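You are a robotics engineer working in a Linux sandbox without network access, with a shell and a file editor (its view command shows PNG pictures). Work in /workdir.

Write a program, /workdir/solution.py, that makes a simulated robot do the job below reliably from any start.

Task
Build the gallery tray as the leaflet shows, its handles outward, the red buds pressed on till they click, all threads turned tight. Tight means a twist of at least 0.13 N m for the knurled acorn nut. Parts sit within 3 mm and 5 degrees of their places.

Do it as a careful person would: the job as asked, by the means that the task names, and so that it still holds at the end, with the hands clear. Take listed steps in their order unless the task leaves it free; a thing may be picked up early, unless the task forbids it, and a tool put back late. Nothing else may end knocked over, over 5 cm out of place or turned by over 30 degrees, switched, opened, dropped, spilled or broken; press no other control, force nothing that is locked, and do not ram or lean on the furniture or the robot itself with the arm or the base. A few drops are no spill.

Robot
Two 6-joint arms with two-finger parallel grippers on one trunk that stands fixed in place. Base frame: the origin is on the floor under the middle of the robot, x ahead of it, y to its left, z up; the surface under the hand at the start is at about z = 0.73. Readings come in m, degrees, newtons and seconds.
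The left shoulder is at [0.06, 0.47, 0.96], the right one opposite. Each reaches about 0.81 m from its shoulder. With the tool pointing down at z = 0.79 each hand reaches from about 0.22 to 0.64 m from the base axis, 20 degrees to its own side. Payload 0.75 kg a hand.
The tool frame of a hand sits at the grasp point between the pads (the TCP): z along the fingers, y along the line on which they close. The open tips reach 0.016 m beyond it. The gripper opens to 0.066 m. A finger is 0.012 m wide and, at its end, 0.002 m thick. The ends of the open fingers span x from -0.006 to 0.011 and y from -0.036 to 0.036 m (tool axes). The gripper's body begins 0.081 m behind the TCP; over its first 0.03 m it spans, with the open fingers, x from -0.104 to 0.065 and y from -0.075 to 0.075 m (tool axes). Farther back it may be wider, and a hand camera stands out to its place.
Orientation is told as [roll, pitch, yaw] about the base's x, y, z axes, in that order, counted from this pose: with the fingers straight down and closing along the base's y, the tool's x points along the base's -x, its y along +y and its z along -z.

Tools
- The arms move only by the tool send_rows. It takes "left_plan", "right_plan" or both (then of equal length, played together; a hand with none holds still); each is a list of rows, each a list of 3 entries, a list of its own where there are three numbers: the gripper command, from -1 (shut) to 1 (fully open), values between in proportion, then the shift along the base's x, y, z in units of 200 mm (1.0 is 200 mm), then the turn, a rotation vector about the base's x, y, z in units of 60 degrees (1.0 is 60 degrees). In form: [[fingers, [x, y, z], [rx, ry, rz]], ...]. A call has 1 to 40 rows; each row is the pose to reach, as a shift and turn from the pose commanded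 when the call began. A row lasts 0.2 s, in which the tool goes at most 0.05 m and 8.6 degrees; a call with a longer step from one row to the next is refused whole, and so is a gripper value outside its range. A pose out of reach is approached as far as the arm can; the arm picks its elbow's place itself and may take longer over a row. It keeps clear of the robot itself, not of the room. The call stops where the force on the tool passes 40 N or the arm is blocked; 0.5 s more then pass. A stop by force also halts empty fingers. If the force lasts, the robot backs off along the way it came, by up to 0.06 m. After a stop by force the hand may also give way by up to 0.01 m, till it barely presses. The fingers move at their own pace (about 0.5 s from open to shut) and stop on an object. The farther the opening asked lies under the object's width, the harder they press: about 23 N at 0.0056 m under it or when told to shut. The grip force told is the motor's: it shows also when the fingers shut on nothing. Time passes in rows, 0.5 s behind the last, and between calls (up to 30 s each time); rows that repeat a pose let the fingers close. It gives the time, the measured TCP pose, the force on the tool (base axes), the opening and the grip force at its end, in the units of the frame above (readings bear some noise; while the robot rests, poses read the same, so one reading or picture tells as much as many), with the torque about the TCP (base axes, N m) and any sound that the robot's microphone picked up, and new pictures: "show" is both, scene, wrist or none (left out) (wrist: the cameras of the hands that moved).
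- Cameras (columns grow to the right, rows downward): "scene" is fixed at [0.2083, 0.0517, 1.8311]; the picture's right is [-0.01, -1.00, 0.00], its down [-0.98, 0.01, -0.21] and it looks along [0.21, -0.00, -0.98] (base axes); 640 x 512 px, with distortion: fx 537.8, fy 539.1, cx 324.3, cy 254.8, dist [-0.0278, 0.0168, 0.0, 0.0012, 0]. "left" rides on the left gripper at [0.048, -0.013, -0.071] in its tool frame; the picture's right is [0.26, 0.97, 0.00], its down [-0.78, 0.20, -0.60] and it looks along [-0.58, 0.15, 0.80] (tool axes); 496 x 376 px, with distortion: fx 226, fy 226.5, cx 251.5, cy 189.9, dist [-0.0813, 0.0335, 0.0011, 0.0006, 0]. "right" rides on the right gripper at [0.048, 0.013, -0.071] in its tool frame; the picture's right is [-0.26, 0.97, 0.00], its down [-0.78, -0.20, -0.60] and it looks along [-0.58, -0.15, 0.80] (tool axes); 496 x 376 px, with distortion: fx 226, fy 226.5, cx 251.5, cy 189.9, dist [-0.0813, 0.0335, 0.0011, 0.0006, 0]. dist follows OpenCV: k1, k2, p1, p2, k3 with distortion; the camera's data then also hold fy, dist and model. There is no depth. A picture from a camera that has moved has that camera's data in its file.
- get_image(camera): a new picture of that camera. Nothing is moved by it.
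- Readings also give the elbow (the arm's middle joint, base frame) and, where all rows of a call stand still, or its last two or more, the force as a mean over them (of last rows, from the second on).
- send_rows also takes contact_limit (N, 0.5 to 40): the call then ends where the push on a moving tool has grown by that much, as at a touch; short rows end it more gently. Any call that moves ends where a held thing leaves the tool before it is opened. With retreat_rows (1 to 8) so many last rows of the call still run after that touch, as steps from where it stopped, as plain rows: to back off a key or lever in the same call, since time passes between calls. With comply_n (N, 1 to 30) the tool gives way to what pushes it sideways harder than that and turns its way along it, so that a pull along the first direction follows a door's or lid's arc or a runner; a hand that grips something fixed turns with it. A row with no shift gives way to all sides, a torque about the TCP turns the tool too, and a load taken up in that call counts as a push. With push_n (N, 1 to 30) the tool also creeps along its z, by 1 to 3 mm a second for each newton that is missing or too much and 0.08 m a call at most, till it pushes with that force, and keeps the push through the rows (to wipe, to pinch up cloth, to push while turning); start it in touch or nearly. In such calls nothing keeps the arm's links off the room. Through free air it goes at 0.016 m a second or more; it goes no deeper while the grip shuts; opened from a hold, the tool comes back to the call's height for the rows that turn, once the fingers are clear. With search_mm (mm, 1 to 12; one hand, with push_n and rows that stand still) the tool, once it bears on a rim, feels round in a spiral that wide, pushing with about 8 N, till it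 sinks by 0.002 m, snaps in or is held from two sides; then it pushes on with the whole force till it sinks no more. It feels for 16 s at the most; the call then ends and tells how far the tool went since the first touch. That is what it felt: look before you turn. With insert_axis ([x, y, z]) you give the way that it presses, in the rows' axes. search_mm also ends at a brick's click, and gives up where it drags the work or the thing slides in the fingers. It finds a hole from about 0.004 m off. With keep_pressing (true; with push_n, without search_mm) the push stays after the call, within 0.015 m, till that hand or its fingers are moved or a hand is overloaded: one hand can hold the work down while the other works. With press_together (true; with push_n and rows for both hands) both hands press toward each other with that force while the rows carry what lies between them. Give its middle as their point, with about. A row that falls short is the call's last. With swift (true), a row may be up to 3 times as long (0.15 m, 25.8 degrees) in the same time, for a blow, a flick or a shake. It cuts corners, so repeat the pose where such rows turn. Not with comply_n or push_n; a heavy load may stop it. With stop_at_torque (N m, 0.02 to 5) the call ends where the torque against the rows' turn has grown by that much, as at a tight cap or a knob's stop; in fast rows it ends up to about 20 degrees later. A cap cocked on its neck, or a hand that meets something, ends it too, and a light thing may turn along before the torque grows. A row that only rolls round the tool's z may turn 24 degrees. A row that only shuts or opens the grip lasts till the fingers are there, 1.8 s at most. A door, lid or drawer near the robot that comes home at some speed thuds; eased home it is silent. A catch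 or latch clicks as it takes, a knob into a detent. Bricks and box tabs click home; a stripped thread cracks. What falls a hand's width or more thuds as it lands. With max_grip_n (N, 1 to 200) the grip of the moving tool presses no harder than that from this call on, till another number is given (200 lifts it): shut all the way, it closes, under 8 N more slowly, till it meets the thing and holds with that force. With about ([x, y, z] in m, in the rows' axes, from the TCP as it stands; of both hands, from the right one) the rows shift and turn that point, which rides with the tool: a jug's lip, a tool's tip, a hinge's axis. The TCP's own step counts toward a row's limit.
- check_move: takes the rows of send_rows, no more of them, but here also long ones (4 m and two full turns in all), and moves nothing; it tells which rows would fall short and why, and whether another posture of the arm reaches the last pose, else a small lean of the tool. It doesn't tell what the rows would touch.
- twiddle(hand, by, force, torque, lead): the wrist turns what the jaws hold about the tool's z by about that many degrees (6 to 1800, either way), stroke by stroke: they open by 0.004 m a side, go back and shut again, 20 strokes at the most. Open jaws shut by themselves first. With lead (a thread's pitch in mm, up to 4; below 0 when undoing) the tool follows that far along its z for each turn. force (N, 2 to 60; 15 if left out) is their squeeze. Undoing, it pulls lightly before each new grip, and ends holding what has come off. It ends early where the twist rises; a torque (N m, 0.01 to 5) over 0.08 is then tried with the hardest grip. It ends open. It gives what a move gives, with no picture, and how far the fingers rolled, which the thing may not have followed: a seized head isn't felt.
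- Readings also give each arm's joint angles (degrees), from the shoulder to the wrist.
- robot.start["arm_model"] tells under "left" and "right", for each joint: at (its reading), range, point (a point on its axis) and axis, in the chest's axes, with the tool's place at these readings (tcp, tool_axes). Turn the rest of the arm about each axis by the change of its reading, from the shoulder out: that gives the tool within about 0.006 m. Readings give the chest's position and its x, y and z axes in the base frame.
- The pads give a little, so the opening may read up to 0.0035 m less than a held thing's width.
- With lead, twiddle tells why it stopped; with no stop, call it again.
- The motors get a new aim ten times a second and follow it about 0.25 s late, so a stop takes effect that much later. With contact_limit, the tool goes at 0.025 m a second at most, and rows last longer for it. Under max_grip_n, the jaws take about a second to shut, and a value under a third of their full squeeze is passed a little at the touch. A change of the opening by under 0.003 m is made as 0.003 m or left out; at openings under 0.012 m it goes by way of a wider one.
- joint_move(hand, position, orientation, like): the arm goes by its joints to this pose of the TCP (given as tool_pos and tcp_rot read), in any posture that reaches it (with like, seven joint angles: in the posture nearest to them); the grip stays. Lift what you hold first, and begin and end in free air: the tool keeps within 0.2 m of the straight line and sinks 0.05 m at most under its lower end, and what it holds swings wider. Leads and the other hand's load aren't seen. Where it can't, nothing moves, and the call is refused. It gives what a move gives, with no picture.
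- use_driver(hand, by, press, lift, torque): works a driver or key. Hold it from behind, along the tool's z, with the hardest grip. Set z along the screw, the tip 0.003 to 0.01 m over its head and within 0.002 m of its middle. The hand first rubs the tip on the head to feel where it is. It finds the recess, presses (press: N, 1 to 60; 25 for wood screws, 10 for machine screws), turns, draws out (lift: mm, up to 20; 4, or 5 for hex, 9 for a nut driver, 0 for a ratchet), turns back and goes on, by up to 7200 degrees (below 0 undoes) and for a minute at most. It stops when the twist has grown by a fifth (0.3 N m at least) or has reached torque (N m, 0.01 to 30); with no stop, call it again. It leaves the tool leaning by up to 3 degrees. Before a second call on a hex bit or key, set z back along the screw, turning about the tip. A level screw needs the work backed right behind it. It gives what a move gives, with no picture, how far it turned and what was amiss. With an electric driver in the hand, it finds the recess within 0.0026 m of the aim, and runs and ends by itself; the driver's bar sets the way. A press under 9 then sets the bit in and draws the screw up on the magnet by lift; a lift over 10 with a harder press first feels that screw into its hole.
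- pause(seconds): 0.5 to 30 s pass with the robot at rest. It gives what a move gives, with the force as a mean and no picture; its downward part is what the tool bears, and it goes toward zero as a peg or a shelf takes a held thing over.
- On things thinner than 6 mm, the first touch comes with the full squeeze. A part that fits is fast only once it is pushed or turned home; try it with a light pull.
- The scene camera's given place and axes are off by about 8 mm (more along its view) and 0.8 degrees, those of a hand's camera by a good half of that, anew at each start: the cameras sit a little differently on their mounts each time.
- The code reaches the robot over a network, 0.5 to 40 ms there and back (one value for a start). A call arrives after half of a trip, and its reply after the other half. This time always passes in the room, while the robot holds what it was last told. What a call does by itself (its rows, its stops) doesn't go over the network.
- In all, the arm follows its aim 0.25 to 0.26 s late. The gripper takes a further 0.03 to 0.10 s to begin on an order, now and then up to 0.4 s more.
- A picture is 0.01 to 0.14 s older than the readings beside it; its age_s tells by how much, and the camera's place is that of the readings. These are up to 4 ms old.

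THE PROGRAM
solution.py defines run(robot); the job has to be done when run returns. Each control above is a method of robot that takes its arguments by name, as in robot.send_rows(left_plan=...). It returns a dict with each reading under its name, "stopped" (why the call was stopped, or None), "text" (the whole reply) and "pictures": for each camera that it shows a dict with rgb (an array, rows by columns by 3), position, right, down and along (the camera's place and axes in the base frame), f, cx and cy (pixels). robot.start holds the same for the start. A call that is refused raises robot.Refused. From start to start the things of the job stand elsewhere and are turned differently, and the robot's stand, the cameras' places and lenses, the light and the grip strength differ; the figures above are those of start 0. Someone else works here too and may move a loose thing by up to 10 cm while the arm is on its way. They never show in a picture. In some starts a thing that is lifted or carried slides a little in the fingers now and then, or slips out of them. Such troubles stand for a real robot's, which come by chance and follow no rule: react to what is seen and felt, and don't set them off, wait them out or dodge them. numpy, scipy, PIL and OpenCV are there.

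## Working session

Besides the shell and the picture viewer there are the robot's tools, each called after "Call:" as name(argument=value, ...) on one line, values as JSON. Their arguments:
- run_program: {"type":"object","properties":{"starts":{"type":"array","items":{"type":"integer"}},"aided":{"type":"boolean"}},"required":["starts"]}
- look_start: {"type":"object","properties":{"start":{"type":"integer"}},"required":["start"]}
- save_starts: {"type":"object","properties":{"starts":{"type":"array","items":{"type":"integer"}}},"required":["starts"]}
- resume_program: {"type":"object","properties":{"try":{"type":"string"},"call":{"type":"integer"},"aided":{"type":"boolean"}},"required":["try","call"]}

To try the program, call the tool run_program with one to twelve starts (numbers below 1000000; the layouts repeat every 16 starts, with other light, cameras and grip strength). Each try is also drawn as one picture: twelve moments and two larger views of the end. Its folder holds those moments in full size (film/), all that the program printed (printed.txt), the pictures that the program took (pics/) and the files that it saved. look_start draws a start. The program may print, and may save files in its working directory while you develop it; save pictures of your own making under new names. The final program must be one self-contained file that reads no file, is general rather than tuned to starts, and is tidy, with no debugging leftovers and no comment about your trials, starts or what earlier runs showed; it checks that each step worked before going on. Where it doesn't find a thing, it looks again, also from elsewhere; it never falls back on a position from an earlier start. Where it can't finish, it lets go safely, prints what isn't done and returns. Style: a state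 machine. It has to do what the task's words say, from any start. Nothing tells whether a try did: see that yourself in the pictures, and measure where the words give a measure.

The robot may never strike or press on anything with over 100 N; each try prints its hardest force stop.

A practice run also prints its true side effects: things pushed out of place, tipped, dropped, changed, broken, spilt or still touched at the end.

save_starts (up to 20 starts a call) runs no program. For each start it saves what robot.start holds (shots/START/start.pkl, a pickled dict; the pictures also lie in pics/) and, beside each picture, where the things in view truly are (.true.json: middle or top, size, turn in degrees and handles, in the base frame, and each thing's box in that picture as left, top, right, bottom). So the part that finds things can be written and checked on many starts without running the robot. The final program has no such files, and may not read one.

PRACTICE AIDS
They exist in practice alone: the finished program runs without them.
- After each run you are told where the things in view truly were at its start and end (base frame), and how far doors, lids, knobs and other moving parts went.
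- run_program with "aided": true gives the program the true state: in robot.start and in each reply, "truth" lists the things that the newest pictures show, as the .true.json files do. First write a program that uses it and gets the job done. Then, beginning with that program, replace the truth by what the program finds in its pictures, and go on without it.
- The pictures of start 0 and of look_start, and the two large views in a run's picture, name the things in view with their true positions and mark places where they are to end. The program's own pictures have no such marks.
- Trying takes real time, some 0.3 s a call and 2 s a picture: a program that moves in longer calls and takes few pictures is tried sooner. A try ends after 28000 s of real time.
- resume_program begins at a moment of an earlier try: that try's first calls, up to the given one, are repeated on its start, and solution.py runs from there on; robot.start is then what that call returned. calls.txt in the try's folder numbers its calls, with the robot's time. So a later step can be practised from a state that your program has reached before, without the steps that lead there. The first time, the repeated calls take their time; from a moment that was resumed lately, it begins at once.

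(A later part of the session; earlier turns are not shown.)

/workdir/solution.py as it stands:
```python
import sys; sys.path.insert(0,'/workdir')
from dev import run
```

Call:
run_program(starts=[80,81,82,83,84,85,86,87,88,89,90,91], aided=false)

```text
start 80: the program ran to its end; ended at 1506 s after 986 calls; force stops 0; side effects: none; picture: runs/043_start80/film.png
truly, at the start (base frame, m): cast foot frame middle [0.54, 0.045, 0.779], turned -90.0 degrees; chased oblong plate middle [0.54, 0.338, 0.747], turned -90.0 degrees; baluster middle [0.403, 0.175, 0.755], turned -90.0 degrees; baluster middle [0.349, 0.185, 0.755], turned 39.0 degrees; baluster middle [0.427, 0.282, 0.755], turned -90.0 degrees; baluster middle [0.285, 0.18, 0.738], turned 89.0 degrees; baluster middle [0.335, 0.08, 0.755], turned -31.0 degrees; baluster middle [0.349, 0.455, 0.755], turned 113.0 degrees; gallery rail middle [0.54, -0.252, 0.751], turned -90.0 degrees; scroll handle middle [0.372, -0.306, 0.756], turned -90.0 degrees; scroll handle middle [0.372, 0.396, 0.756], turned 90.0 degrees; rosette middle [0.391, -0.095, 0.744], turned -135.0 degrees; rosette middle [0.329, 0.135, 0.744], turned -148.0 degrees; knurled acorn nut middle [0.314, -0.144, 0.749], turned 62.0 degrees; knurled acorn nut middle [0.377, -0.253, 0.749], turned -16.0 degrees; knurled acorn nut middle [0.288, -0.021, 0.739], turned -105.0 degrees
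truly, at the end (base frame, m): chased oblong plate middle [0.514, 0.334, 0.769], turned -91.0 degrees; baluster middle [0.472, 0.447, 0.78], turned -95.0 degrees; baluster middle [0.587, 0.333, 0.78], turned 37.0 degrees; baluster middle [0.558, 0.221, 0.78], turned -32.0 degrees; baluster middle [0.562, 0.444, 0.78], turned 68.0 degrees; gallery rail middle [0.515, 0.334, 0.799], turned -91.0 degrees; scroll handle middle [0.517, 0.461, 0.819], turned 89.0 degrees; scroll handle middle [0.513, 0.206, 0.819], turned -91.0 degrees; rosette middle [0.443, 0.335, 0.807], turned -31.0 degrees; rosette middle [0.587, 0.332, 0.807], turned -145.0 degrees; knurled acorn nut middle [0.471, 0.446, 0.822], turned -146.0 degrees; knurled acorn nut middle [0.468, 0.222, 0.822], turned 169.0 degrees; knurled acorn nut middle [0.561, 0.444, 0.822], turned -91.0 degrees; knurled acorn nut middle [0.558, 0.22, 0.822], turned -122.0 degrees; enamel bud middle [0.442, 0.334, 0.822], turned 136.0 degrees; enamel bud middle [0.586, 0.332, 0.822], turned -162.0 degrees
The tray is built.

start 81: the program ran to its end; ended at 1715 s after 1130 calls; force stops 0; side effects: none; picture: runs/043_start81/film.png
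truly, at the start (base frame, m): cast foot frame middle [0.54, 0.045, 0.779], turned -90.0 degrees; chased oblong plate middle [0.562, 0.33, 0.747], turned -88.0 degrees; baluster middle [0.403, 0.175, 0.755], turned -90.0 degrees; baluster middle [0.358, 0.268, 0.755], turned 39.0 degrees; baluster middle [0.375, 0.376, 0.755], turned 28.0 degrees; baluster middle [0.326, 0.023, 0.755], turned 138.0 degrees; baluster middle [0.312, -0.062, 0.755], turned 3.0 degrees; baluster middle [0.296, 0.297, 0.745], turned -90.0 degrees; gallery rail middle [0.54, -0.252, 0.751], turned -90.0 degrees; scroll handle middle [0.372, -0.306, 0.756], turned -90.0 degrees; scroll handle middle [0.398, 0.486, 0.756], turned 20.0 degrees; rosette middle [0.366, -0.08, 0.744], turned -59.0 degrees; rosette middle [0.319, 0.078, 0.744], turned -180.0 degrees; knurled acorn nut middle [0.335, -0.021, 0.749], turned -178.0 degrees; knurled acorn nut middle [0.419, -0.236, 0.749], turned -102.0 degrees; knurled acorn nut middle [0.396, -0.144, 0.749], turned -3.0 degrees
truly, at the end (base frame, m): cast foot frame middle [0.515, 0.336, 0.779], turned -94.0 degrees; chased oblong plate middle [0.514, 0.337, 0.769], turned -94.0 degrees; baluster middle [0.477, 0.451, 0.78], turned -47.0 degrees; baluster middle [0.443, 0.342, 0.78], turned 65.0 degrees; baluster middle [0.568, 0.445, 0.78], turned 47.0 degrees; baluster middle [0.552, 0.221, 0.78], turned -164.0 degrees; baluster middle [0.587, 0.331, 0.78], turned -149.0 degrees; baluster middle [0.463, 0.227, 0.78], turned -129.0 degrees; gallery rail middle [0.516, 0.336, 0.799], turned -94.0 degrees; scroll handle middle [0.507, 0.208, 0.819], turned -94.0 degrees; scroll handle middle [0.524, 0.463, 0.819], turned 86.0 degrees;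 rosette middle [0.587, 0.331, 0.807], turned -28.0 degrees; rosette middle [0.444, 0.34, 0.807], turned -159.0 degrees; knurled acorn nut middle [0.477, 0.451, 0.822], turned -14.0 degrees; knurled acorn nut middle [0.567, 0.445, 0.822], turned -140.0 degrees; knurled acorn nut middle [0.463, 0.227, 0.822], turned -158.0 degrees
Setback in step "plate": stopped in row 5 (left hand): the held thing left the tool; the commanded pose is now the measured one.
Setback in step "handle": stopped in row 8 (right hand): the held thing left the tool; the commanded pose is now the measured one.
Setback in step "nut": stopped in row 6 (left hand): the held thing left the tool; the commanded pose is now the measured one.
The tray is built.

start 82: the program ran to its end; ended at 1597 s after 1103 calls; force stops 0; side effects: none; picture: runs/043_start82/film.png
truly, at the start (base frame, m): cast foot frame middle [0.565, 0.08, 0.774], turned -10.0 degrees; chased oblong plate middle [0.587, 0.439, 0.747], turned -73.0 degrees; baluster middle [0.37, 0.226, 0.755], turned -164.0 degrees; baluster middle [0.324, 0.13, 0.755], turned 64.0 degrees; baluster middle [0.339, 0.327, 0.755], turned 180.0 degrees; baluster middle [0.441, 0.248, 0.755], turned 119.0 degrees; baluster middle [0.326, 0.271, 0.755], turned -47.0 degrees; baluster middle [0.418, 0.37, 0.755], turned 51.0 degrees; gallery rail middle [0.54, -0.202, 0.751], turned -90.0 degrees; scroll handle middle [0.403, -0.304, 0.756], turned 5.0 degrees; scroll handle middle [0.347, 0.477, 0.756], turned -57.0 degrees; rosette middle [0.403, -0.04, 0.744], turned -90.0 degrees; rosette middle [0.295, 0.066, 0.734], turned 126.0 degrees; knurled acorn nut middle [0.403, -0.095, 0.752], turned -90.0 degrees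; knurled acorn nut middle [0.4, -0.204, 0.749], turned 176.0 degrees; knurled acorn nut middle [0.345, -0.095, 0.752], turned -90.0 degrees
truly, at the end (base frame, m): cast foot frame middle [0.501, 0.346, 0.779], turned 89.0 degrees; chased oblong plate middle [0.5, 0.347, 0.769], turned -91.0 degrees; baluster middle [0.453, 0.235, 0.78], turned -164.0 degrees; baluster middle [0.543, 0.233, 0.78], turned 80.0 degrees; baluster middle [0.458, 0.459, 0.78], turned -159.0 degrees; baluster middle [0.428, 0.348, 0.78], turned 110.0 degrees; baluster middle [0.548, 0.457, 0.78], turned -38.0 degrees; baluster middle [0.573, 0.345, 0.78], turned 36.0 degrees; gallery rail middle [0.501, 0.345, 0.799], turned 89.0 degrees; scroll handle middle [0.504, 0.474, 0.819], turned 88.0 degrees; scroll handle middle [0.497, 0.217, 0.819], turned -91.0 degrees; rosette middle [0.429, 0.347, 0.807], turned -22.0 degrees; rosette middle [0.573, 0.344, 0.807], turned 170.0 degrees; knurled acorn nut middle [0.543, 0.233, 0.822], turned -1.0 degrees; knurled acorn nut middle [0.453, 0.235, 0.822], turned -99.0 degrees; knurled acorn nut middle [0.458, 0.459, 0.822], turned 85.0 degrees
The tray is built.

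start 83: the program ran to its end; ended at 1792 s after 1212 calls; force stops 0; side effects: none; picture: runs/043_start83/film.png
truly, at the start (base frame, m): cast foot frame middle [0.562, 0.093, 0.774], turned 9.0 degrees; chased oblong plate middle [0.622, 0.373, 0.747], turned 91.0 degrees; baluster middle [0.403, 0.175, 0.755], turned -90.0 degrees; baluster middle [0.357, 0.233, 0.755], turned -169.0 degrees; baluster middle [0.411, 0.311, 0.755], turned 23.0 degrees; baluster middle [0.281, 0.076, 0.738], turned 88.0 degrees; baluster middle [0.339, 0.076, 0.755], turned 130.0 degrees; baluster middle [0.375, 0.273, 0.755], turned -177.0 degrees; gallery rail middle [0.54, -0.252, 0.751], turned -90.0 degrees; scroll handle middle [0.372, -0.306, 0.756], turned -90.0 degrees; scroll handle middle [0.324, 0.446, 0.756], turned -168.0 degrees; rosette middle [0.6, -0.061, 0.744], turned -74.0 degrees; rosette middle [0.298, 0.037, 0.734], turned 69.0 degrees; knurled acorn nut middle [0.433, -0.133, 0.749], turned -13.0 degrees; knurled acorn nut middle [0.363, -0.354, 0.749], turned 132.0 degrees; knurled acorn nut middle [0.298, -0.159, 0.739], turned -57.0 degrees
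truly, at the end (base frame, m): chased oblong plate middle [0.475, 0.31, 0.769], turned 87.0 degrees; baluster middle [0.425, 0.199, 0.78], turned -101.0 degrees; baluster middle [0.525, 0.419, 0.78], turned -141.0 degrees; baluster middle [0.403, 0.313, 0.78], turned 5.0 degrees; baluster middle [0.548, 0.307, 0.78], turned -128.0 degrees; baluster middle [0.435, 0.423, 0.78], turned -155.0 degrees; gallery rail middle [0.475, 0.309, 0.799], turned 87.0 degrees; scroll handle middle [0.47, 0.181, 0.819], turned -93.0 degrees; scroll handle middle [0.481, 0.437, 0.819], turned 88.0 degrees; rosette middle [0.547, 0.307, 0.807], turned -9.0 degrees; rosette middle [0.402, 0.313, 0.807], turned 125.0 degrees; knurled acorn nut middle [0.515, 0.196, 0.822], turned -112.0 degrees; knurled acorn nut middle [0.435, 0.423, 0.822], turned 74.0 degrees; knurled acorn nut middle [0.425, 0.2, 0.822], turned -178.0 degrees; knurled acorn nut middle [0.525, 0.42, 0.822], turned -34.0 degrees; enamel bud middle [0.403, 0.313, 0.822], turned -107.0 degrees
Setback in step "make_room": the bud is not where it was.
Setback in step "nut": the nut is not on its stud.
The tray is built.

start 84: the program ran to its end; ended at 1485 s after 1030 calls; force stops 0; side effects: none; picture: runs/043_start84/film.png
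truly, at the start (base frame, m): cast foot frame middle [0.54, 0.095, 0.779], turned -90.0 degrees; chased oblong plate middle [0.54, 0.388, 0.747], turned -90.0 degrees; baluster middle [0.403, 0.225, 0.755], turned -90.0 degrees; baluster middle [0.325, 0.241, 0.755], turned -26.0 degrees; baluster middle [0.352, 0.344, 0.755], turned 171.0 degrees; baluster middle [0.301, 0.059, 0.745], turned -31.0 degrees; baluster middle [0.298, 0.189, 0.745], turned 63.0 degrees; baluster middle [0.39, 0.381, 0.755], turned -179.0 degrees; gallery rail middle [0.54, -0.202, 0.751], turned -90.0 degrees; scroll handle middle [0.375, -0.297, 0.756], turned 179.0 degrees; scroll handle middle [0.341, 0.496, 0.756], turned -35.0 degrees; rosette middle [0.403, -0.04, 0.744], turned -90.0 degrees; rosette middle [0.305, -0.048, 0.741], turned 116.0 degrees; knurled acorn nut middle [0.33, 0.001, 0.749], turned 119.0 degrees; knurled acorn nut middle [0.381, -0.198, 0.749], turned 134.0 degrees; knurled acorn nut middle [0.289, -0.131, 0.739], turned -108.0 degrees
truly, at the end (base frame, m): chased oblong plate middle [0.511, 0.387, 0.769], turned -94.0 degrees; baluster middle [0.46, 0.278, 0.78], turned -83.0 degrees; baluster middle [0.563, 0.496, 0.78], turned 1.0 degrees; baluster middle [0.473, 0.502, 0.78], turned -147.0 degrees; baluster middle [0.549, 0.273, 0.78], turned 40.0 degrees; baluster middle [0.583, 0.383, 0.78], turned 58.0 degrees; baluster middle [0.44, 0.391, 0.78], turned -174.0 degrees; gallery rail middle [0.511, 0.387, 0.799], turned -93.0 degrees; scroll handle middle [0.518, 0.514, 0.819], turned 87.0 degrees; scroll handle middle [0.505, 0.26, 0.819], turned -93.0 degrees; rosette middle [0.44, 0.392, 0.807], turned -24.0 degrees; rosette middle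 [0.583, 0.383, 0.807], turned 18.0 degrees; knurled acorn nut middle [0.46, 0.278, 0.822], turned -96.0 degrees; knurled acorn nut middle [0.563, 0.496, 0.822], turned -55.0 degrees; knurled acorn nut middle [0.473, 0.501, 0.822], turned 38.0 degrees; knurled acorn nut middle [0.55, 0.272, 0.822], turned -65.0 degrees
Setback in step "handle": the fingers did not close on the handle.
The tray is built.

start 85: the program ran to its end; ended at 1625 s after 1093 calls; force stops 0; side effects: none; picture: runs/043_start85/film.png
truly, at the start (base frame, m): cast foot frame middle [0.585, 0.152, 0.774], turned 2.0 degrees; chased oblong plate middle [0.576, 0.4, 0.747], turned -94.0 degrees; baluster middle [0.386, 0.226, 0.755], turned -168.0 degrees; baluster middle [0.327, 0.109, 0.755], turned 95.0 degrees; baluster middle [0.366, 0.342, 0.755], turned -137.0 degrees; baluster middle [0.296, 0.159, 0.745], turned -111.0 degrees; baluster middle [0.421, 0.292, 0.755], turned -86.0 degrees; baluster middle [0.334, 0.388, 0.755], turned 134.0 degrees; gallery rail middle [0.54, -0.202, 0.751], turned -90.0 degrees; scroll handle middle [0.372, -0.315, 0.756], turned -44.0 degrees; scroll handle middle [0.325, 0.508, 0.756], turned 73.0 degrees; rosette middle [0.611, -0.04, 0.744], turned 124.0 degrees; rosette middle [0.324, -0.045, 0.744], turned 159.0 degrees; knurled acorn nut middle [0.315, 0.058, 0.749], turned 5.0 degrees; knurled acorn nut middle [0.419, -0.169, 0.749], turned 39.0 degrees; knurled acorn nut middle [0.399, -0.112, 0.749], turned -126.0 degrees
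truly, at the end (base frame, m): cast foot frame middle [0.452, 0.276, 0.779], turned 89.0 degrees; chased oblong plate middle [0.451, 0.276, 0.769], turned -91.0 degrees; baluster middle [0.499, 0.387, 0.78], turned -112.0 degrees; baluster middle [0.406, 0.164, 0.78], turned 96.0 degrees; baluster middle [0.38, 0.277, 0.78], turned -143.0 degrees; baluster middle [0.524, 0.275, 0.78], turned -113.0 degrees; baluster middle [0.496, 0.163, 0.78], turned 112.0 degrees; gallery rail middle [0.452, 0.276, 0.799], turned 89.0 degrees; scroll handle middle [0.449, 0.148, 0.819], turned -90.0 degrees; scroll handle middle [0.454, 0.404, 0.819], turned 89.0 degrees; rosette middle [0.38, 0.277, 0.807], turned -145.0 degrees; rosette middle [0.524, 0.275, 0.807], turned -142.0 degrees; knurled acorn nut middle [0.406, 0.165, 0.822], turned -8.0 degrees; knurled acorn nut middle [0.499, 0.387, 0.822], turned 18.0 degrees; knurled acorn nut middle [0.409, 0.389, 0.822], turned -16.0 degrees; knurled acorn nut middle [0.496, 0.163, 0.822], turned -40.0 degrees
The tray is built.

start 86: the program ran to its end; ended at 1694 s after 1112 calls; force stops 0; side effects: none; picture: runs/043_start86/film.png
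truly, at the start (base frame, m): cast foot frame middle [0.54, 0.045, 0.779], turned -90.0 degrees; chased oblong plate middle [0.585, 0.34, 0.747], turned -96.0 degrees; baluster middle [0.431, 0.169, 0.755], turned -75.0 degrees; baluster middle [0.325, 0.02, 0.755], turned 102.0 degrees; baluster middle [0.418, 0.48, 0.755], turned -27.0 degrees; baluster middle [0.346, 0.155, 0.755], turned 82.0 degrees; baluster middle [0.344, 0.207, 0.755], turned -179.0 degrees; baluster middle [0.451, 0.334, 0.755], turned -46.0 degrees; gallery rail middle [0.54, -0.252, 0.751], turned -90.0 degrees; scroll handle middle [0.389, -0.335, 0.756], turned -54.0 degrees; scroll handle middle [0.351, 0.328, 0.756], turned -145.0 degrees; rosette middle [0.403, -0.09, 0.744], turned -90.0 degrees; rosette middle [0.305, 0.19, 0.741], turned 36.0 degrees; knurled acorn nut middle [0.273, -0.121, 0.739], turned 109.0 degrees; knurled acorn nut middle [0.425, -0.2, 0.749], turned 140.0 degrees; knurled acorn nut middle [0.295, -0.157, 0.739], turned -178.0 degrees
truly, at the end (base frame, m): chased oblong plate middle [0.519, 0.336, 0.769], turned -92.0 degrees; baluster middle [0.478, 0.449, 0.78], turned -85.0 degrees; baluster middle [0.592, 0.333, 0.78], turned -171.0 degrees; baluster middle [0.471, 0.224, 0.78], turned -87.0 degrees; baluster middle [0.562, 0.222, 0.78], turned 96.0 degrees; baluster middle [0.568, 0.446, 0.78], turned -162.0 degrees; baluster middle [0.447, 0.338, 0.78], turned -24.0 degrees; gallery rail middle [0.519, 0.335, 0.799], turned -91.0 degrees; scroll handle middle [0.523, 0.463, 0.819], turned 89.0 degrees; scroll handle middle [0.516, 0.208, 0.819], turned -92.0 degrees; rosette middle [0.448, 0.337, 0.807], turned -114.0 degrees; rosette middle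 [0.592, 0.333, 0.807], turned 140.0 degrees; knurled acorn nut middle [0.477, 0.448, 0.822], turned 176.0 degrees; knurled acorn nut middle [0.471, 0.224, 0.822], turned -141.0 degrees; knurled acorn nut middle [0.567, 0.446, 0.822], turned -57.0 degrees; knurled acorn nut middle [0.561, 0.222, 0.822], turned -162.0 degrees
Setback in step "baluster": the baluster is not where it was.
Setback in step "nut": the nut cannot be made out.
The tray is built.

start 87: the program ran to its end; ended at 271 s after 176 calls; force stops 0; side effects: none; picture: runs/043_start87/film.png
truly, at the start (base frame, m): cast foot frame middle [0.59, 0.045, 0.779], turned -90.0 degrees; chased oblong plate middle [0.59, 0.338, 0.747], turned -90.0 degrees; baluster middle [0.453, 0.175, 0.755], turned -90.0 degrees; baluster middle [0.362, 0.093, 0.755], turned -64.0 degrees; baluster middle [0.363, 0.283, 0.755], turned -147.0 degrees; baluster middle [0.331, 0.241, 0.738], turned -82.0 degrees; baluster middle [0.401, 0.168, 0.755], turned 3.0 degrees; baluster middle [0.337, 0.321, 0.738], turned 91.0 degrees; gallery rail middle [0.59, -0.252, 0.751], turned -90.0 degrees; scroll handle middle [0.412, -0.39, 0.756], turned -56.0 degrees; scroll handle middle [0.437, 0.449, 0.756], turned 179.0 degrees; rosette middle [0.468, -0.077, 0.744], turned -60.0 degrees; rosette middle [0.355, -0.02, 0.741], turned 13.0 degrees; knurled acorn nut middle [0.391, 0.023, 0.749], turned -171.0 degrees; knurled acorn nut middle [0.436, -0.247, 0.749], turned 172.0 degrees; knurled acorn nut middle [0.473, -0.167, 0.749], turned -59.0 degrees
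truly, at the end (base frame, m): cast foot frame middle [0.59, 0.045, 0.779], turned -90.0 degrees; chased oblong plate middle [0.557, 0.328, 0.747], turned -96.0 degrees; baluster middle [0.393, 0.226, 0.755], turned -108.0 degrees; baluster middle [0.362, 0.093, 0.755], turned -64.0 degrees; baluster middle [0.363, 0.283, 0.755], turned -147.0 degrees; baluster middle [0.331, 0.241, 0.738], turned -82.0 degrees; baluster middle [0.401, 0.168, 0.755], turned 3.0 degrees; baluster middle [0.337, 0.321, 0.738], turned 91.0 degrees; gallery rail middle [0.59, -0.252, 0.751], turned -90.0 degrees; scroll handle middle [0.412, -0.39, 0.756], turned -56.0 degrees; scroll handle middle [0.378, 0.426, 0.756], turned 180.0 degrees; rosette middle [0.468, -0.077, 0.744], turned -60.0 degrees; rosette middle [0.355, -0.02, 0.741], turned 13.0 degrees; knurled acorn nut middle [0.391, 0.026, 0.749], turned 99.0 degrees; knurled acorn nut middle [0.436, -0.245, 0.749], turned 83.0 degrees; knurled acorn nut middle [0.47, -0.168, 0.749], turned -148.0 degrees
Setback in step "plate": stopped in row 8 (left hand): the held thing left the tool; the commanded pose is now the measured one.
Setback in step "plate": stopped in row 7 (left hand): the held thing left the tool; the commanded pose is now the measured one.
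Setback in step "plate": stopped in row 7 (left hand): the held thing left the tool; the commanded pose is now the measured one.
Setback in step "plate": stopped in row 6 (left hand): the held thing left the tool; the commanded pose is now the measured one.
Setback in step "plate": stopped in row 7 (left hand): the held thing left the tool; the commanded pose is now the measured one.
Setback in step "plate": stopped in row 7 (left hand): the held thing left the tool; the commanded pose is now the measured one.
Setback in step "plate": a pose is out of reach.
Setback in step "plate": a pose is out of reach.
Setback in step "plate": a pose is out of reach.
Setback in step "plate": a pose is out of reach.
Giving up: the step "plate" does not work out.
Setback while freeing the hands: a pose is out of reach.
Setback while freeing the hands: a pose is out of reach.
Setback while freeing the hands: a pose is out of reach.
The left hand could not be parked: a pose is out of reach.
Not done: 1 x plate, 6 x baluster, 1 x rail, 2 x handle, 4 x nut, 2 x rosette, 2 x bud

start 88: the program ran to its end; ended at 1576 s after 1055 calls; force stops 0; side effects: none; picture: runs/043_start88/film.png
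truly, at the start (base frame, m): cast foot frame middle [0.54, 0.045, 0.779], turned -90.0 degrees; chased oblong plate middle [0.569, 0.425, 0.747], turned -76.0 degrees; baluster middle [0.378, 0.169, 0.755], turned 20.0 degrees; baluster middle [0.281, 0.261, 0.738], turned -95.0 degrees; baluster middle [0.387, 0.309, 0.755], turned 134.0 degrees; baluster middle [0.327, 0.095, 0.755], turned 153.0 degrees; baluster middle [0.356, 0.206, 0.755], turned 127.0 degrees; baluster middle [0.301, 0.311, 0.745], turned 87.0 degrees; gallery rail middle [0.54, -0.252, 0.751], turned -90.0 degrees; scroll handle middle [0.348, -0.327, 0.756], turned -144.0 degrees; scroll handle middle [0.36, 0.365, 0.756], turned 95.0 degrees; rosette middle [0.403, -0.09, 0.744], turned -90.0 degrees; rosette middle [0.306, -0.139, 0.741], turned -33.0 degrees; knurled acorn nut middle [0.315, -0.017, 0.749], turned 42.0 degrees; knurled acorn nut middle [0.392, -0.229, 0.749], turned 60.0 degrees; knurled acorn nut middle [0.276, -0.028, 0.739], turned -49.0 degrees
truly, at the end (base frame, m): cast foot frame middle [0.491, 0.341, 0.779], turned -95.0 degrees; chased oblong plate middle [0.49, 0.342, 0.769], turned -95.0 degrees; baluster middle [0.436, 0.233, 0.78], turned 48.0 degrees; baluster middle [0.562, 0.335, 0.78], turned 17.0 degrees; baluster middle [0.546, 0.449, 0.78], turned 152.0 degrees; baluster middle [0.525, 0.226, 0.78], turned 148.0 degrees; baluster middle [0.418, 0.347, 0.78], turned 157.0 degrees; baluster middle [0.456, 0.457, 0.78], turned 109.0 degrees; gallery rail middle [0.491, 0.341, 0.799], turned -95.0 degrees; scroll handle middle [0.502, 0.468, 0.819], turned 85.0 degrees; scroll handle middle [0.479, 0.214, 0.819], turned -95.0 degrees; rosette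 middle [0.419, 0.347, 0.807], turned -57.0 degrees; rosette middle [0.562, 0.334, 0.807], turned -99.0 degrees; knurled acorn nut middle [0.456, 0.456, 0.822], turned -135.0 degrees; knurled acorn nut middle [0.545, 0.448, 0.822], turned -41.0 degrees; knurled acorn nut middle [0.525, 0.225, 0.822], turned -56.0 degrees
Setback in step "baluster": the baluster is not where it was.
The tray is built.

start 89: the program ran to its end; ended at 1558 s after 1059 calls; force stops 0; side effects: none; picture: runs/043_start89/film.png
truly, at the start (base frame, m): cast foot frame middle [0.545, 0.053, 0.779], turned -89.0 degrees; chased oblong plate middle [0.572, 0.346, 0.747], turned 100.0 degrees; baluster middle [0.407, 0.181, 0.755], turned -89.0 degrees; baluster middle [0.406, 0.236, 0.755], turned -89.0 degrees; baluster middle [0.397, 0.355, 0.755], turned 16.0 degrees; baluster middle [0.295, 0.039, 0.738], turned -89.0 degrees; baluster middle [0.304, 0.205, 0.745], turned 66.0 degrees; baluster middle [0.392, 0.286, 0.755], turned 58.0 degrees; gallery rail middle [0.548, -0.244, 0.751], turned -89.0 degrees; scroll handle middle [0.399, -0.333, 0.756], turned 80.0 degrees; scroll handle middle [0.359, 0.461, 0.756], turned -109.0 degrees; rosette middle [0.41, -0.084, 0.744], turned -89.0 degrees; rosette middle [0.322, -0.019, 0.744], turned -65.0 degrees; knurled acorn nut middle [0.297, 0.118, 0.739], turned 135.0 degrees; knurled acorn nut middle [0.394, -0.22, 0.749], turned 169.0 degrees; knurled acorn nut middle [0.32, 0.149, 0.749], turned 77.0 degrees
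truly, at the end (base frame, m): chased oblong plate middle [0.522, 0.345, 0.769], turned 91.0 degrees; baluster middle [0.595, 0.346, 0.78], turned -73.0 degrees; baluster middle [0.475, 0.455, 0.78], turned 47.0 degrees; baluster middle [0.57, 0.233, 0.78], turned -16.0 degrees; baluster middle [0.565, 0.457, 0.78], turned 143.0 degrees; baluster middle [0.451, 0.342, 0.78], turned 75.0 degrees; gallery rail middle [0.523, 0.344, 0.799], turned -89.0 degrees; scroll handle middle [0.519, 0.473, 0.819], turned 91.0 degrees; scroll handle middle [0.525, 0.217, 0.819], turned -89.0 degrees; rosette middle [0.451, 0.343, 0.807], turned -49.0 degrees; rosette middle [0.595, 0.346, 0.807], turned 8.0 degrees; knurled acorn nut middle [0.475, 0.455, 0.822], turned -140.0 degrees; knurled acorn nut middle [0.479, 0.231, 0.822], turned -149.0 degrees; knurled acorn nut middle [0.565, 0.457, 0.822], turned -122.0 degrees; knurled acorn nut middle [0.569, 0.233, 0.822], turned 103.0 degrees; enamel bud middle [0.45, 0.343, 0.822], turned -142.0 degrees
Setback in step "handle": stopped in row 19 (left hand): the held thing left the tool; the commanded pose is now the measured one.
The tray is built.

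start 90: the program ran to its end; ended at 1737 s after 1132 calls; force stops 0; side effects: none; picture: runs/043_start90/film.png
truly, at the start (base frame, m): cast foot frame middle [0.578, 0.019, 0.774], turned 166.0 degrees; chased oblong plate middle [0.54, 0.338, 0.747], turned -90.0 degrees; baluster middle [0.419, 0.181, 0.755], turned -161.0 degrees; baluster middle [0.287, 0.27, 0.738], turned 90.0 degrees; baluster middle [0.372, 0.481, 0.755], turned 121.0 degrees; baluster middle [0.312, 0.202, 0.755], turned 135.0 degrees; baluster middle [0.328, 0.109, 0.755], turned 10.0 degrees; baluster middle [0.34, 0.324, 0.755], turned -168.0 degrees; gallery rail middle [0.54, -0.252, 0.751], turned -90.0 degrees; scroll handle middle [0.361, -0.365, 0.756], turned 149.0 degrees; scroll handle middle [0.372, 0.396, 0.756], turned 90.0 degrees; rosette middle [0.403, -0.09, 0.744], turned -90.0 degrees; rosette middle [0.289, 0.161, 0.734], turned -37.0 degrees; knurled acorn nut middle [0.352, -0.149, 0.749], turned -135.0 degrees; knurled acorn nut middle [0.408, -0.246, 0.749], turned -96.0 degrees; knurled acorn nut middle [0.344, 0.05, 0.749], turned 179.0 degrees
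truly, at the end (base frame, m): chased oblong plate middle [0.499, 0.333, 0.769], turned -93.0 degrees; baluster middle [0.461, 0.447, 0.78], turned 98.0 degrees; baluster middle [0.571, 0.329, 0.78], turned 61.0 degrees; baluster middle [0.538, 0.218, 0.78], turned 18.0 degrees; baluster middle [0.448, 0.224, 0.78], turned 154.0 degrees; gallery rail middle [0.5, 0.333, 0.799], turned -94.0 degrees; scroll handle middle [0.506, 0.46, 0.819], turned 87.0 degrees; scroll handle middle [0.492, 0.205, 0.819], turned -94.0 degrees; rosette middle [0.427, 0.336, 0.807], turned -12.0 degrees; rosette middle [0.572, 0.33, 0.807], turned -41.0 degrees; knurled acorn nut middle [0.461, 0.447, 0.822], turned -9.0 degrees; knurled acorn nut middle [0.538, 0.219, 0.822], turned -83.0 degrees; knurled acorn nut middle [0.448, 0.224, 0.822], turned 178.0 degrees; knurled acorn nut middle [0.551, 0.442, 0.822], turned 38.0 degrees; enamel bud middle [0.571, 0.329, 0.822], turned 28.0 degrees; enamel bud middle [0.428, 0.337, 0.822], turned -155.0 degrees
Setback in step "baluster": stopped in row 6 (left hand): the held thing left the tool; the commanded pose is now the measured one.
Setback in step "nut": stopped in row 7 (left hand): the held thing left the tool; the commanded pose is now the measured one.
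The tray is built.

start 91: the program ran to its end; ended at 1466 s after 1002 calls; force stops 0; side effects: none; picture: runs/043_start91/film.png
truly, at the start (base frame, m): cast foot frame middle [0.54, 0.045, 0.779], turned -90.0 degrees; chased oblong plate middle [0.54, 0.338, 0.747], turned -90.0 degrees; baluster middle [0.389, 0.182, 0.755], turned -26.0 degrees; baluster middle [0.313, 0.11, 0.755], turned -84.0 degrees; baluster middle [0.338, 0.287, 0.755], turned 152.0 degrees; baluster middle [0.343, 0.015, 0.755], turned 14.0 degrees; baluster middle [0.331, 0.143, 0.755], turned 80.0 degrees; baluster middle [0.378, 0.461, 0.755], turned 151.0 degrees; gallery rail middle [0.54, -0.252, 0.751], turned -90.0 degrees; scroll handle middle [0.372, -0.306, 0.756], turned -90.0 degrees; scroll handle middle [0.372, 0.396, 0.756], turned 90.0 degrees; rosette middle [0.426, -0.073, 0.744], turned 20.0 degrees; rosette middle [0.297, -0.049, 0.734], turned 99.0 degrees; knurled acorn nut middle [0.326, 0.057, 0.749], turned -134.0 degrees; knurled acorn nut middle [0.426, -0.212, 0.749], turned -6.0 degrees; knurled acorn nut middle [0.3, -0.181, 0.739], turned 80.0 degrees
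truly, at the end (base frame, m): chased oblong plate middle [0.497, 0.327, 0.769], turned -92.0 degrees; baluster middle [0.449, 0.215, 0.78], turned -13.0 degrees; baluster middle [0.569, 0.324, 0.78], turned -56.0 degrees; baluster middle [0.546, 0.436, 0.78], turned 143.0 degrees; baluster middle [0.539, 0.212, 0.78], turned 72.0 degrees; baluster middle [0.426, 0.329, 0.78], turned 140.0 degrees; baluster middle [0.456, 0.44, 0.78], turned 142.0 degrees; gallery rail middle [0.498, 0.326, 0.799], turned -92.0 degrees; scroll handle middle [0.501, 0.454, 0.819], turned 88.0 degrees; scroll handle middle [0.494, 0.198, 0.819], turned -92.0 degrees; rosette middle [0.426, 0.328, 0.807], turned 77.0 degrees; rosette middle [0.569, 0.324, 0.807], turned 159.0 degrees; knurled acorn nut middle [0.448, 0.216, 0.822], turned 144.0 degrees; knurled acorn nut middle [0.456, 0.439, 0.822], turned -86.0 degrees; knurled acorn nut middle [0.546, 0.436, 0.822], turned 36.0 degrees; knurled acorn nut middle [0.538, 0.212, 0.822], turned -141.0 degrees
The tray is built.
```

View /workdir/runs/043_start87/film.png

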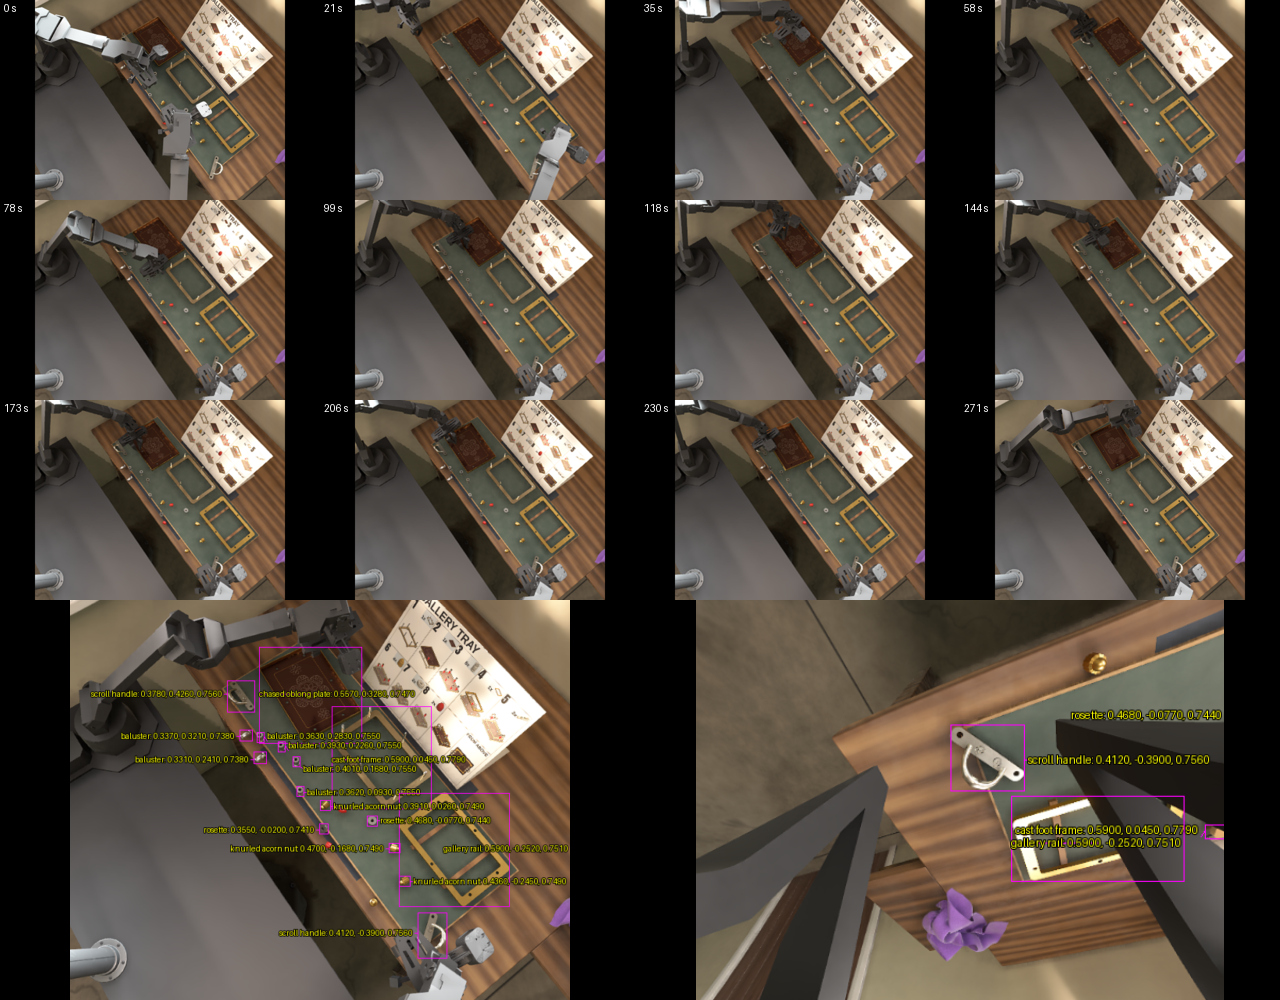

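```bash
cd /workdir; cp solution.py sol_043.py; cp -r src src_043; ls runs/043_start87 runs/043_start87/film; cut -c1-230 runs/043_start87/calls.txt | sed -n '1,5p;60,176p'
```

```text
runs/043_start87:
calls.txt
film
film.png
pics
printed.txt
solution.py

runs/043_start87/film:
00_0s.png
01_21s.png
02_35s.png
03_58s.png
04_78s.png
05_99s.png
06_118s.png
07_144s.png
08_173s.png
09_206s.png
10_230s.png
11_271s.png
1 1.8 s joint_move
2 3.0 s joint_move
3 4.7 s send_rows
4 7.1 s send_rows
5 7.1 s get_image
60 97.7 s send_rows
61 98.6 s send_rows
62 99.4 s send_rows
63 100.5 s send_rows
64 103.2 s send_rows
65 103.2 s get_image
66 106.2 s send_rows
67 107.1 s send_rows
68 108.4 s send_rows
69 109.1 s joint_move
70 111.5 s send_rows
71 111.5 s get_image
72 118.4 s send_rows
73 121.2 s send_rows
74 121.2 s get_image
75 122.8 s send_rows
76 123.7 s send_rows
77 125.1 s send_rows
78 126.0 s send_rows
79 126.7 s send_rows
80 127.6 s send_rows
81 130.3 s send_rows
82 130.4 s get_image
83 133.0 s send_rows
84 133.9 s send_rows
85 135.4 s send_rows
86 136.2 s joint_move
87 139.3 s send_rows
88 139.3 s get_image
89 144.4 s send_rows
90 144.4 s get_image
91 146.0 s send_rows
92 146.9 s send_rows
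93 148.1 s send_rows
94 149.0 s send_rows
95 149.9 s send_rows
96 150.8 s send_rows
97 153.6 s send_rows
98 153.6 s get_image
99 156.1 s send_rows
100 157.1 s send_rows
101 158.6 s send_rows
102 159.3 s joint_move
103 162.4 s send_rows
104 162.4 s get_image
105 169.6 s send_rows
106 173.1 s send_rows
107 173.1 s get_image
108 174.7 s send_rows
109 175.7 s send_rows
110 177.0 s send_rows
111 177.9 s send_rows
112 178.6 s send_rows
113 179.5 s send_rows
114 182.3 s send_rows
115 182.3 s get_image
116 184.6 s send_rows
117 185.5 s send_rows
118 187.1 s send_rows
119 187.8 s joint_move
120 189.9 s send_rows
121 189.9 s get_image
122 193.9 s send_rows
123 193.9 s get_image
124 195.5 s send_rows
125 196.5 s send_rows
126 197.8 s send_rows
127 198.7 s send_rows
128 199.5 s send_rows
129 200.4 s send_rows
130 203.1 s send_rows
131 203.1 s get_image
132 205.7 s send_rows
133 206.6 s send_rows
134 208.1 s send_rows
135 208.8 s joint_move
136 211.2 s send_rows
137 211.2 s get_image
138 218.2 s send_rows
139 220.9 s send_rows
140 220.9 s get_image
141 223.0 s send_rows
142 224.3 s send_rows
143 225.3 s send_rows
144 226.0 s send_rows
145 226.9 s send_rows
146 229.6 s send_rows
147 229.7 s get_image
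148 232.6 s send_rows
149 233.5 s send_rows
150 234.8 s send_rows
151 235.6 s joint_move
152 238.9 s send_rows
153 238.9 s get_image
154 244.0 s send_rows
155 244.0 s get_image
156 245.3 s send_rows
157 246.6 s send_rows
158 247.6 s send_rows
159 248.5 s send_rows
160 249.8 s send_rows
161 250.7 s send_rows
162 251.6 s send_rows
163 255.0 s send_rows
164 256.8 s send_rows
165 258.4 s send_rows
166 259.4 s send_rows
167 260.2 s joint_move
168 261.1 s send_rows
169 262.0 s send_rows
170 263.4 s send_rows
171 264.3 s send_rows
172 266.0 s send_rows
173 267.0 s send_rows
174 269.1 s send_rows
175 270.1 s send_rows
176 271.0 s send_rows
```

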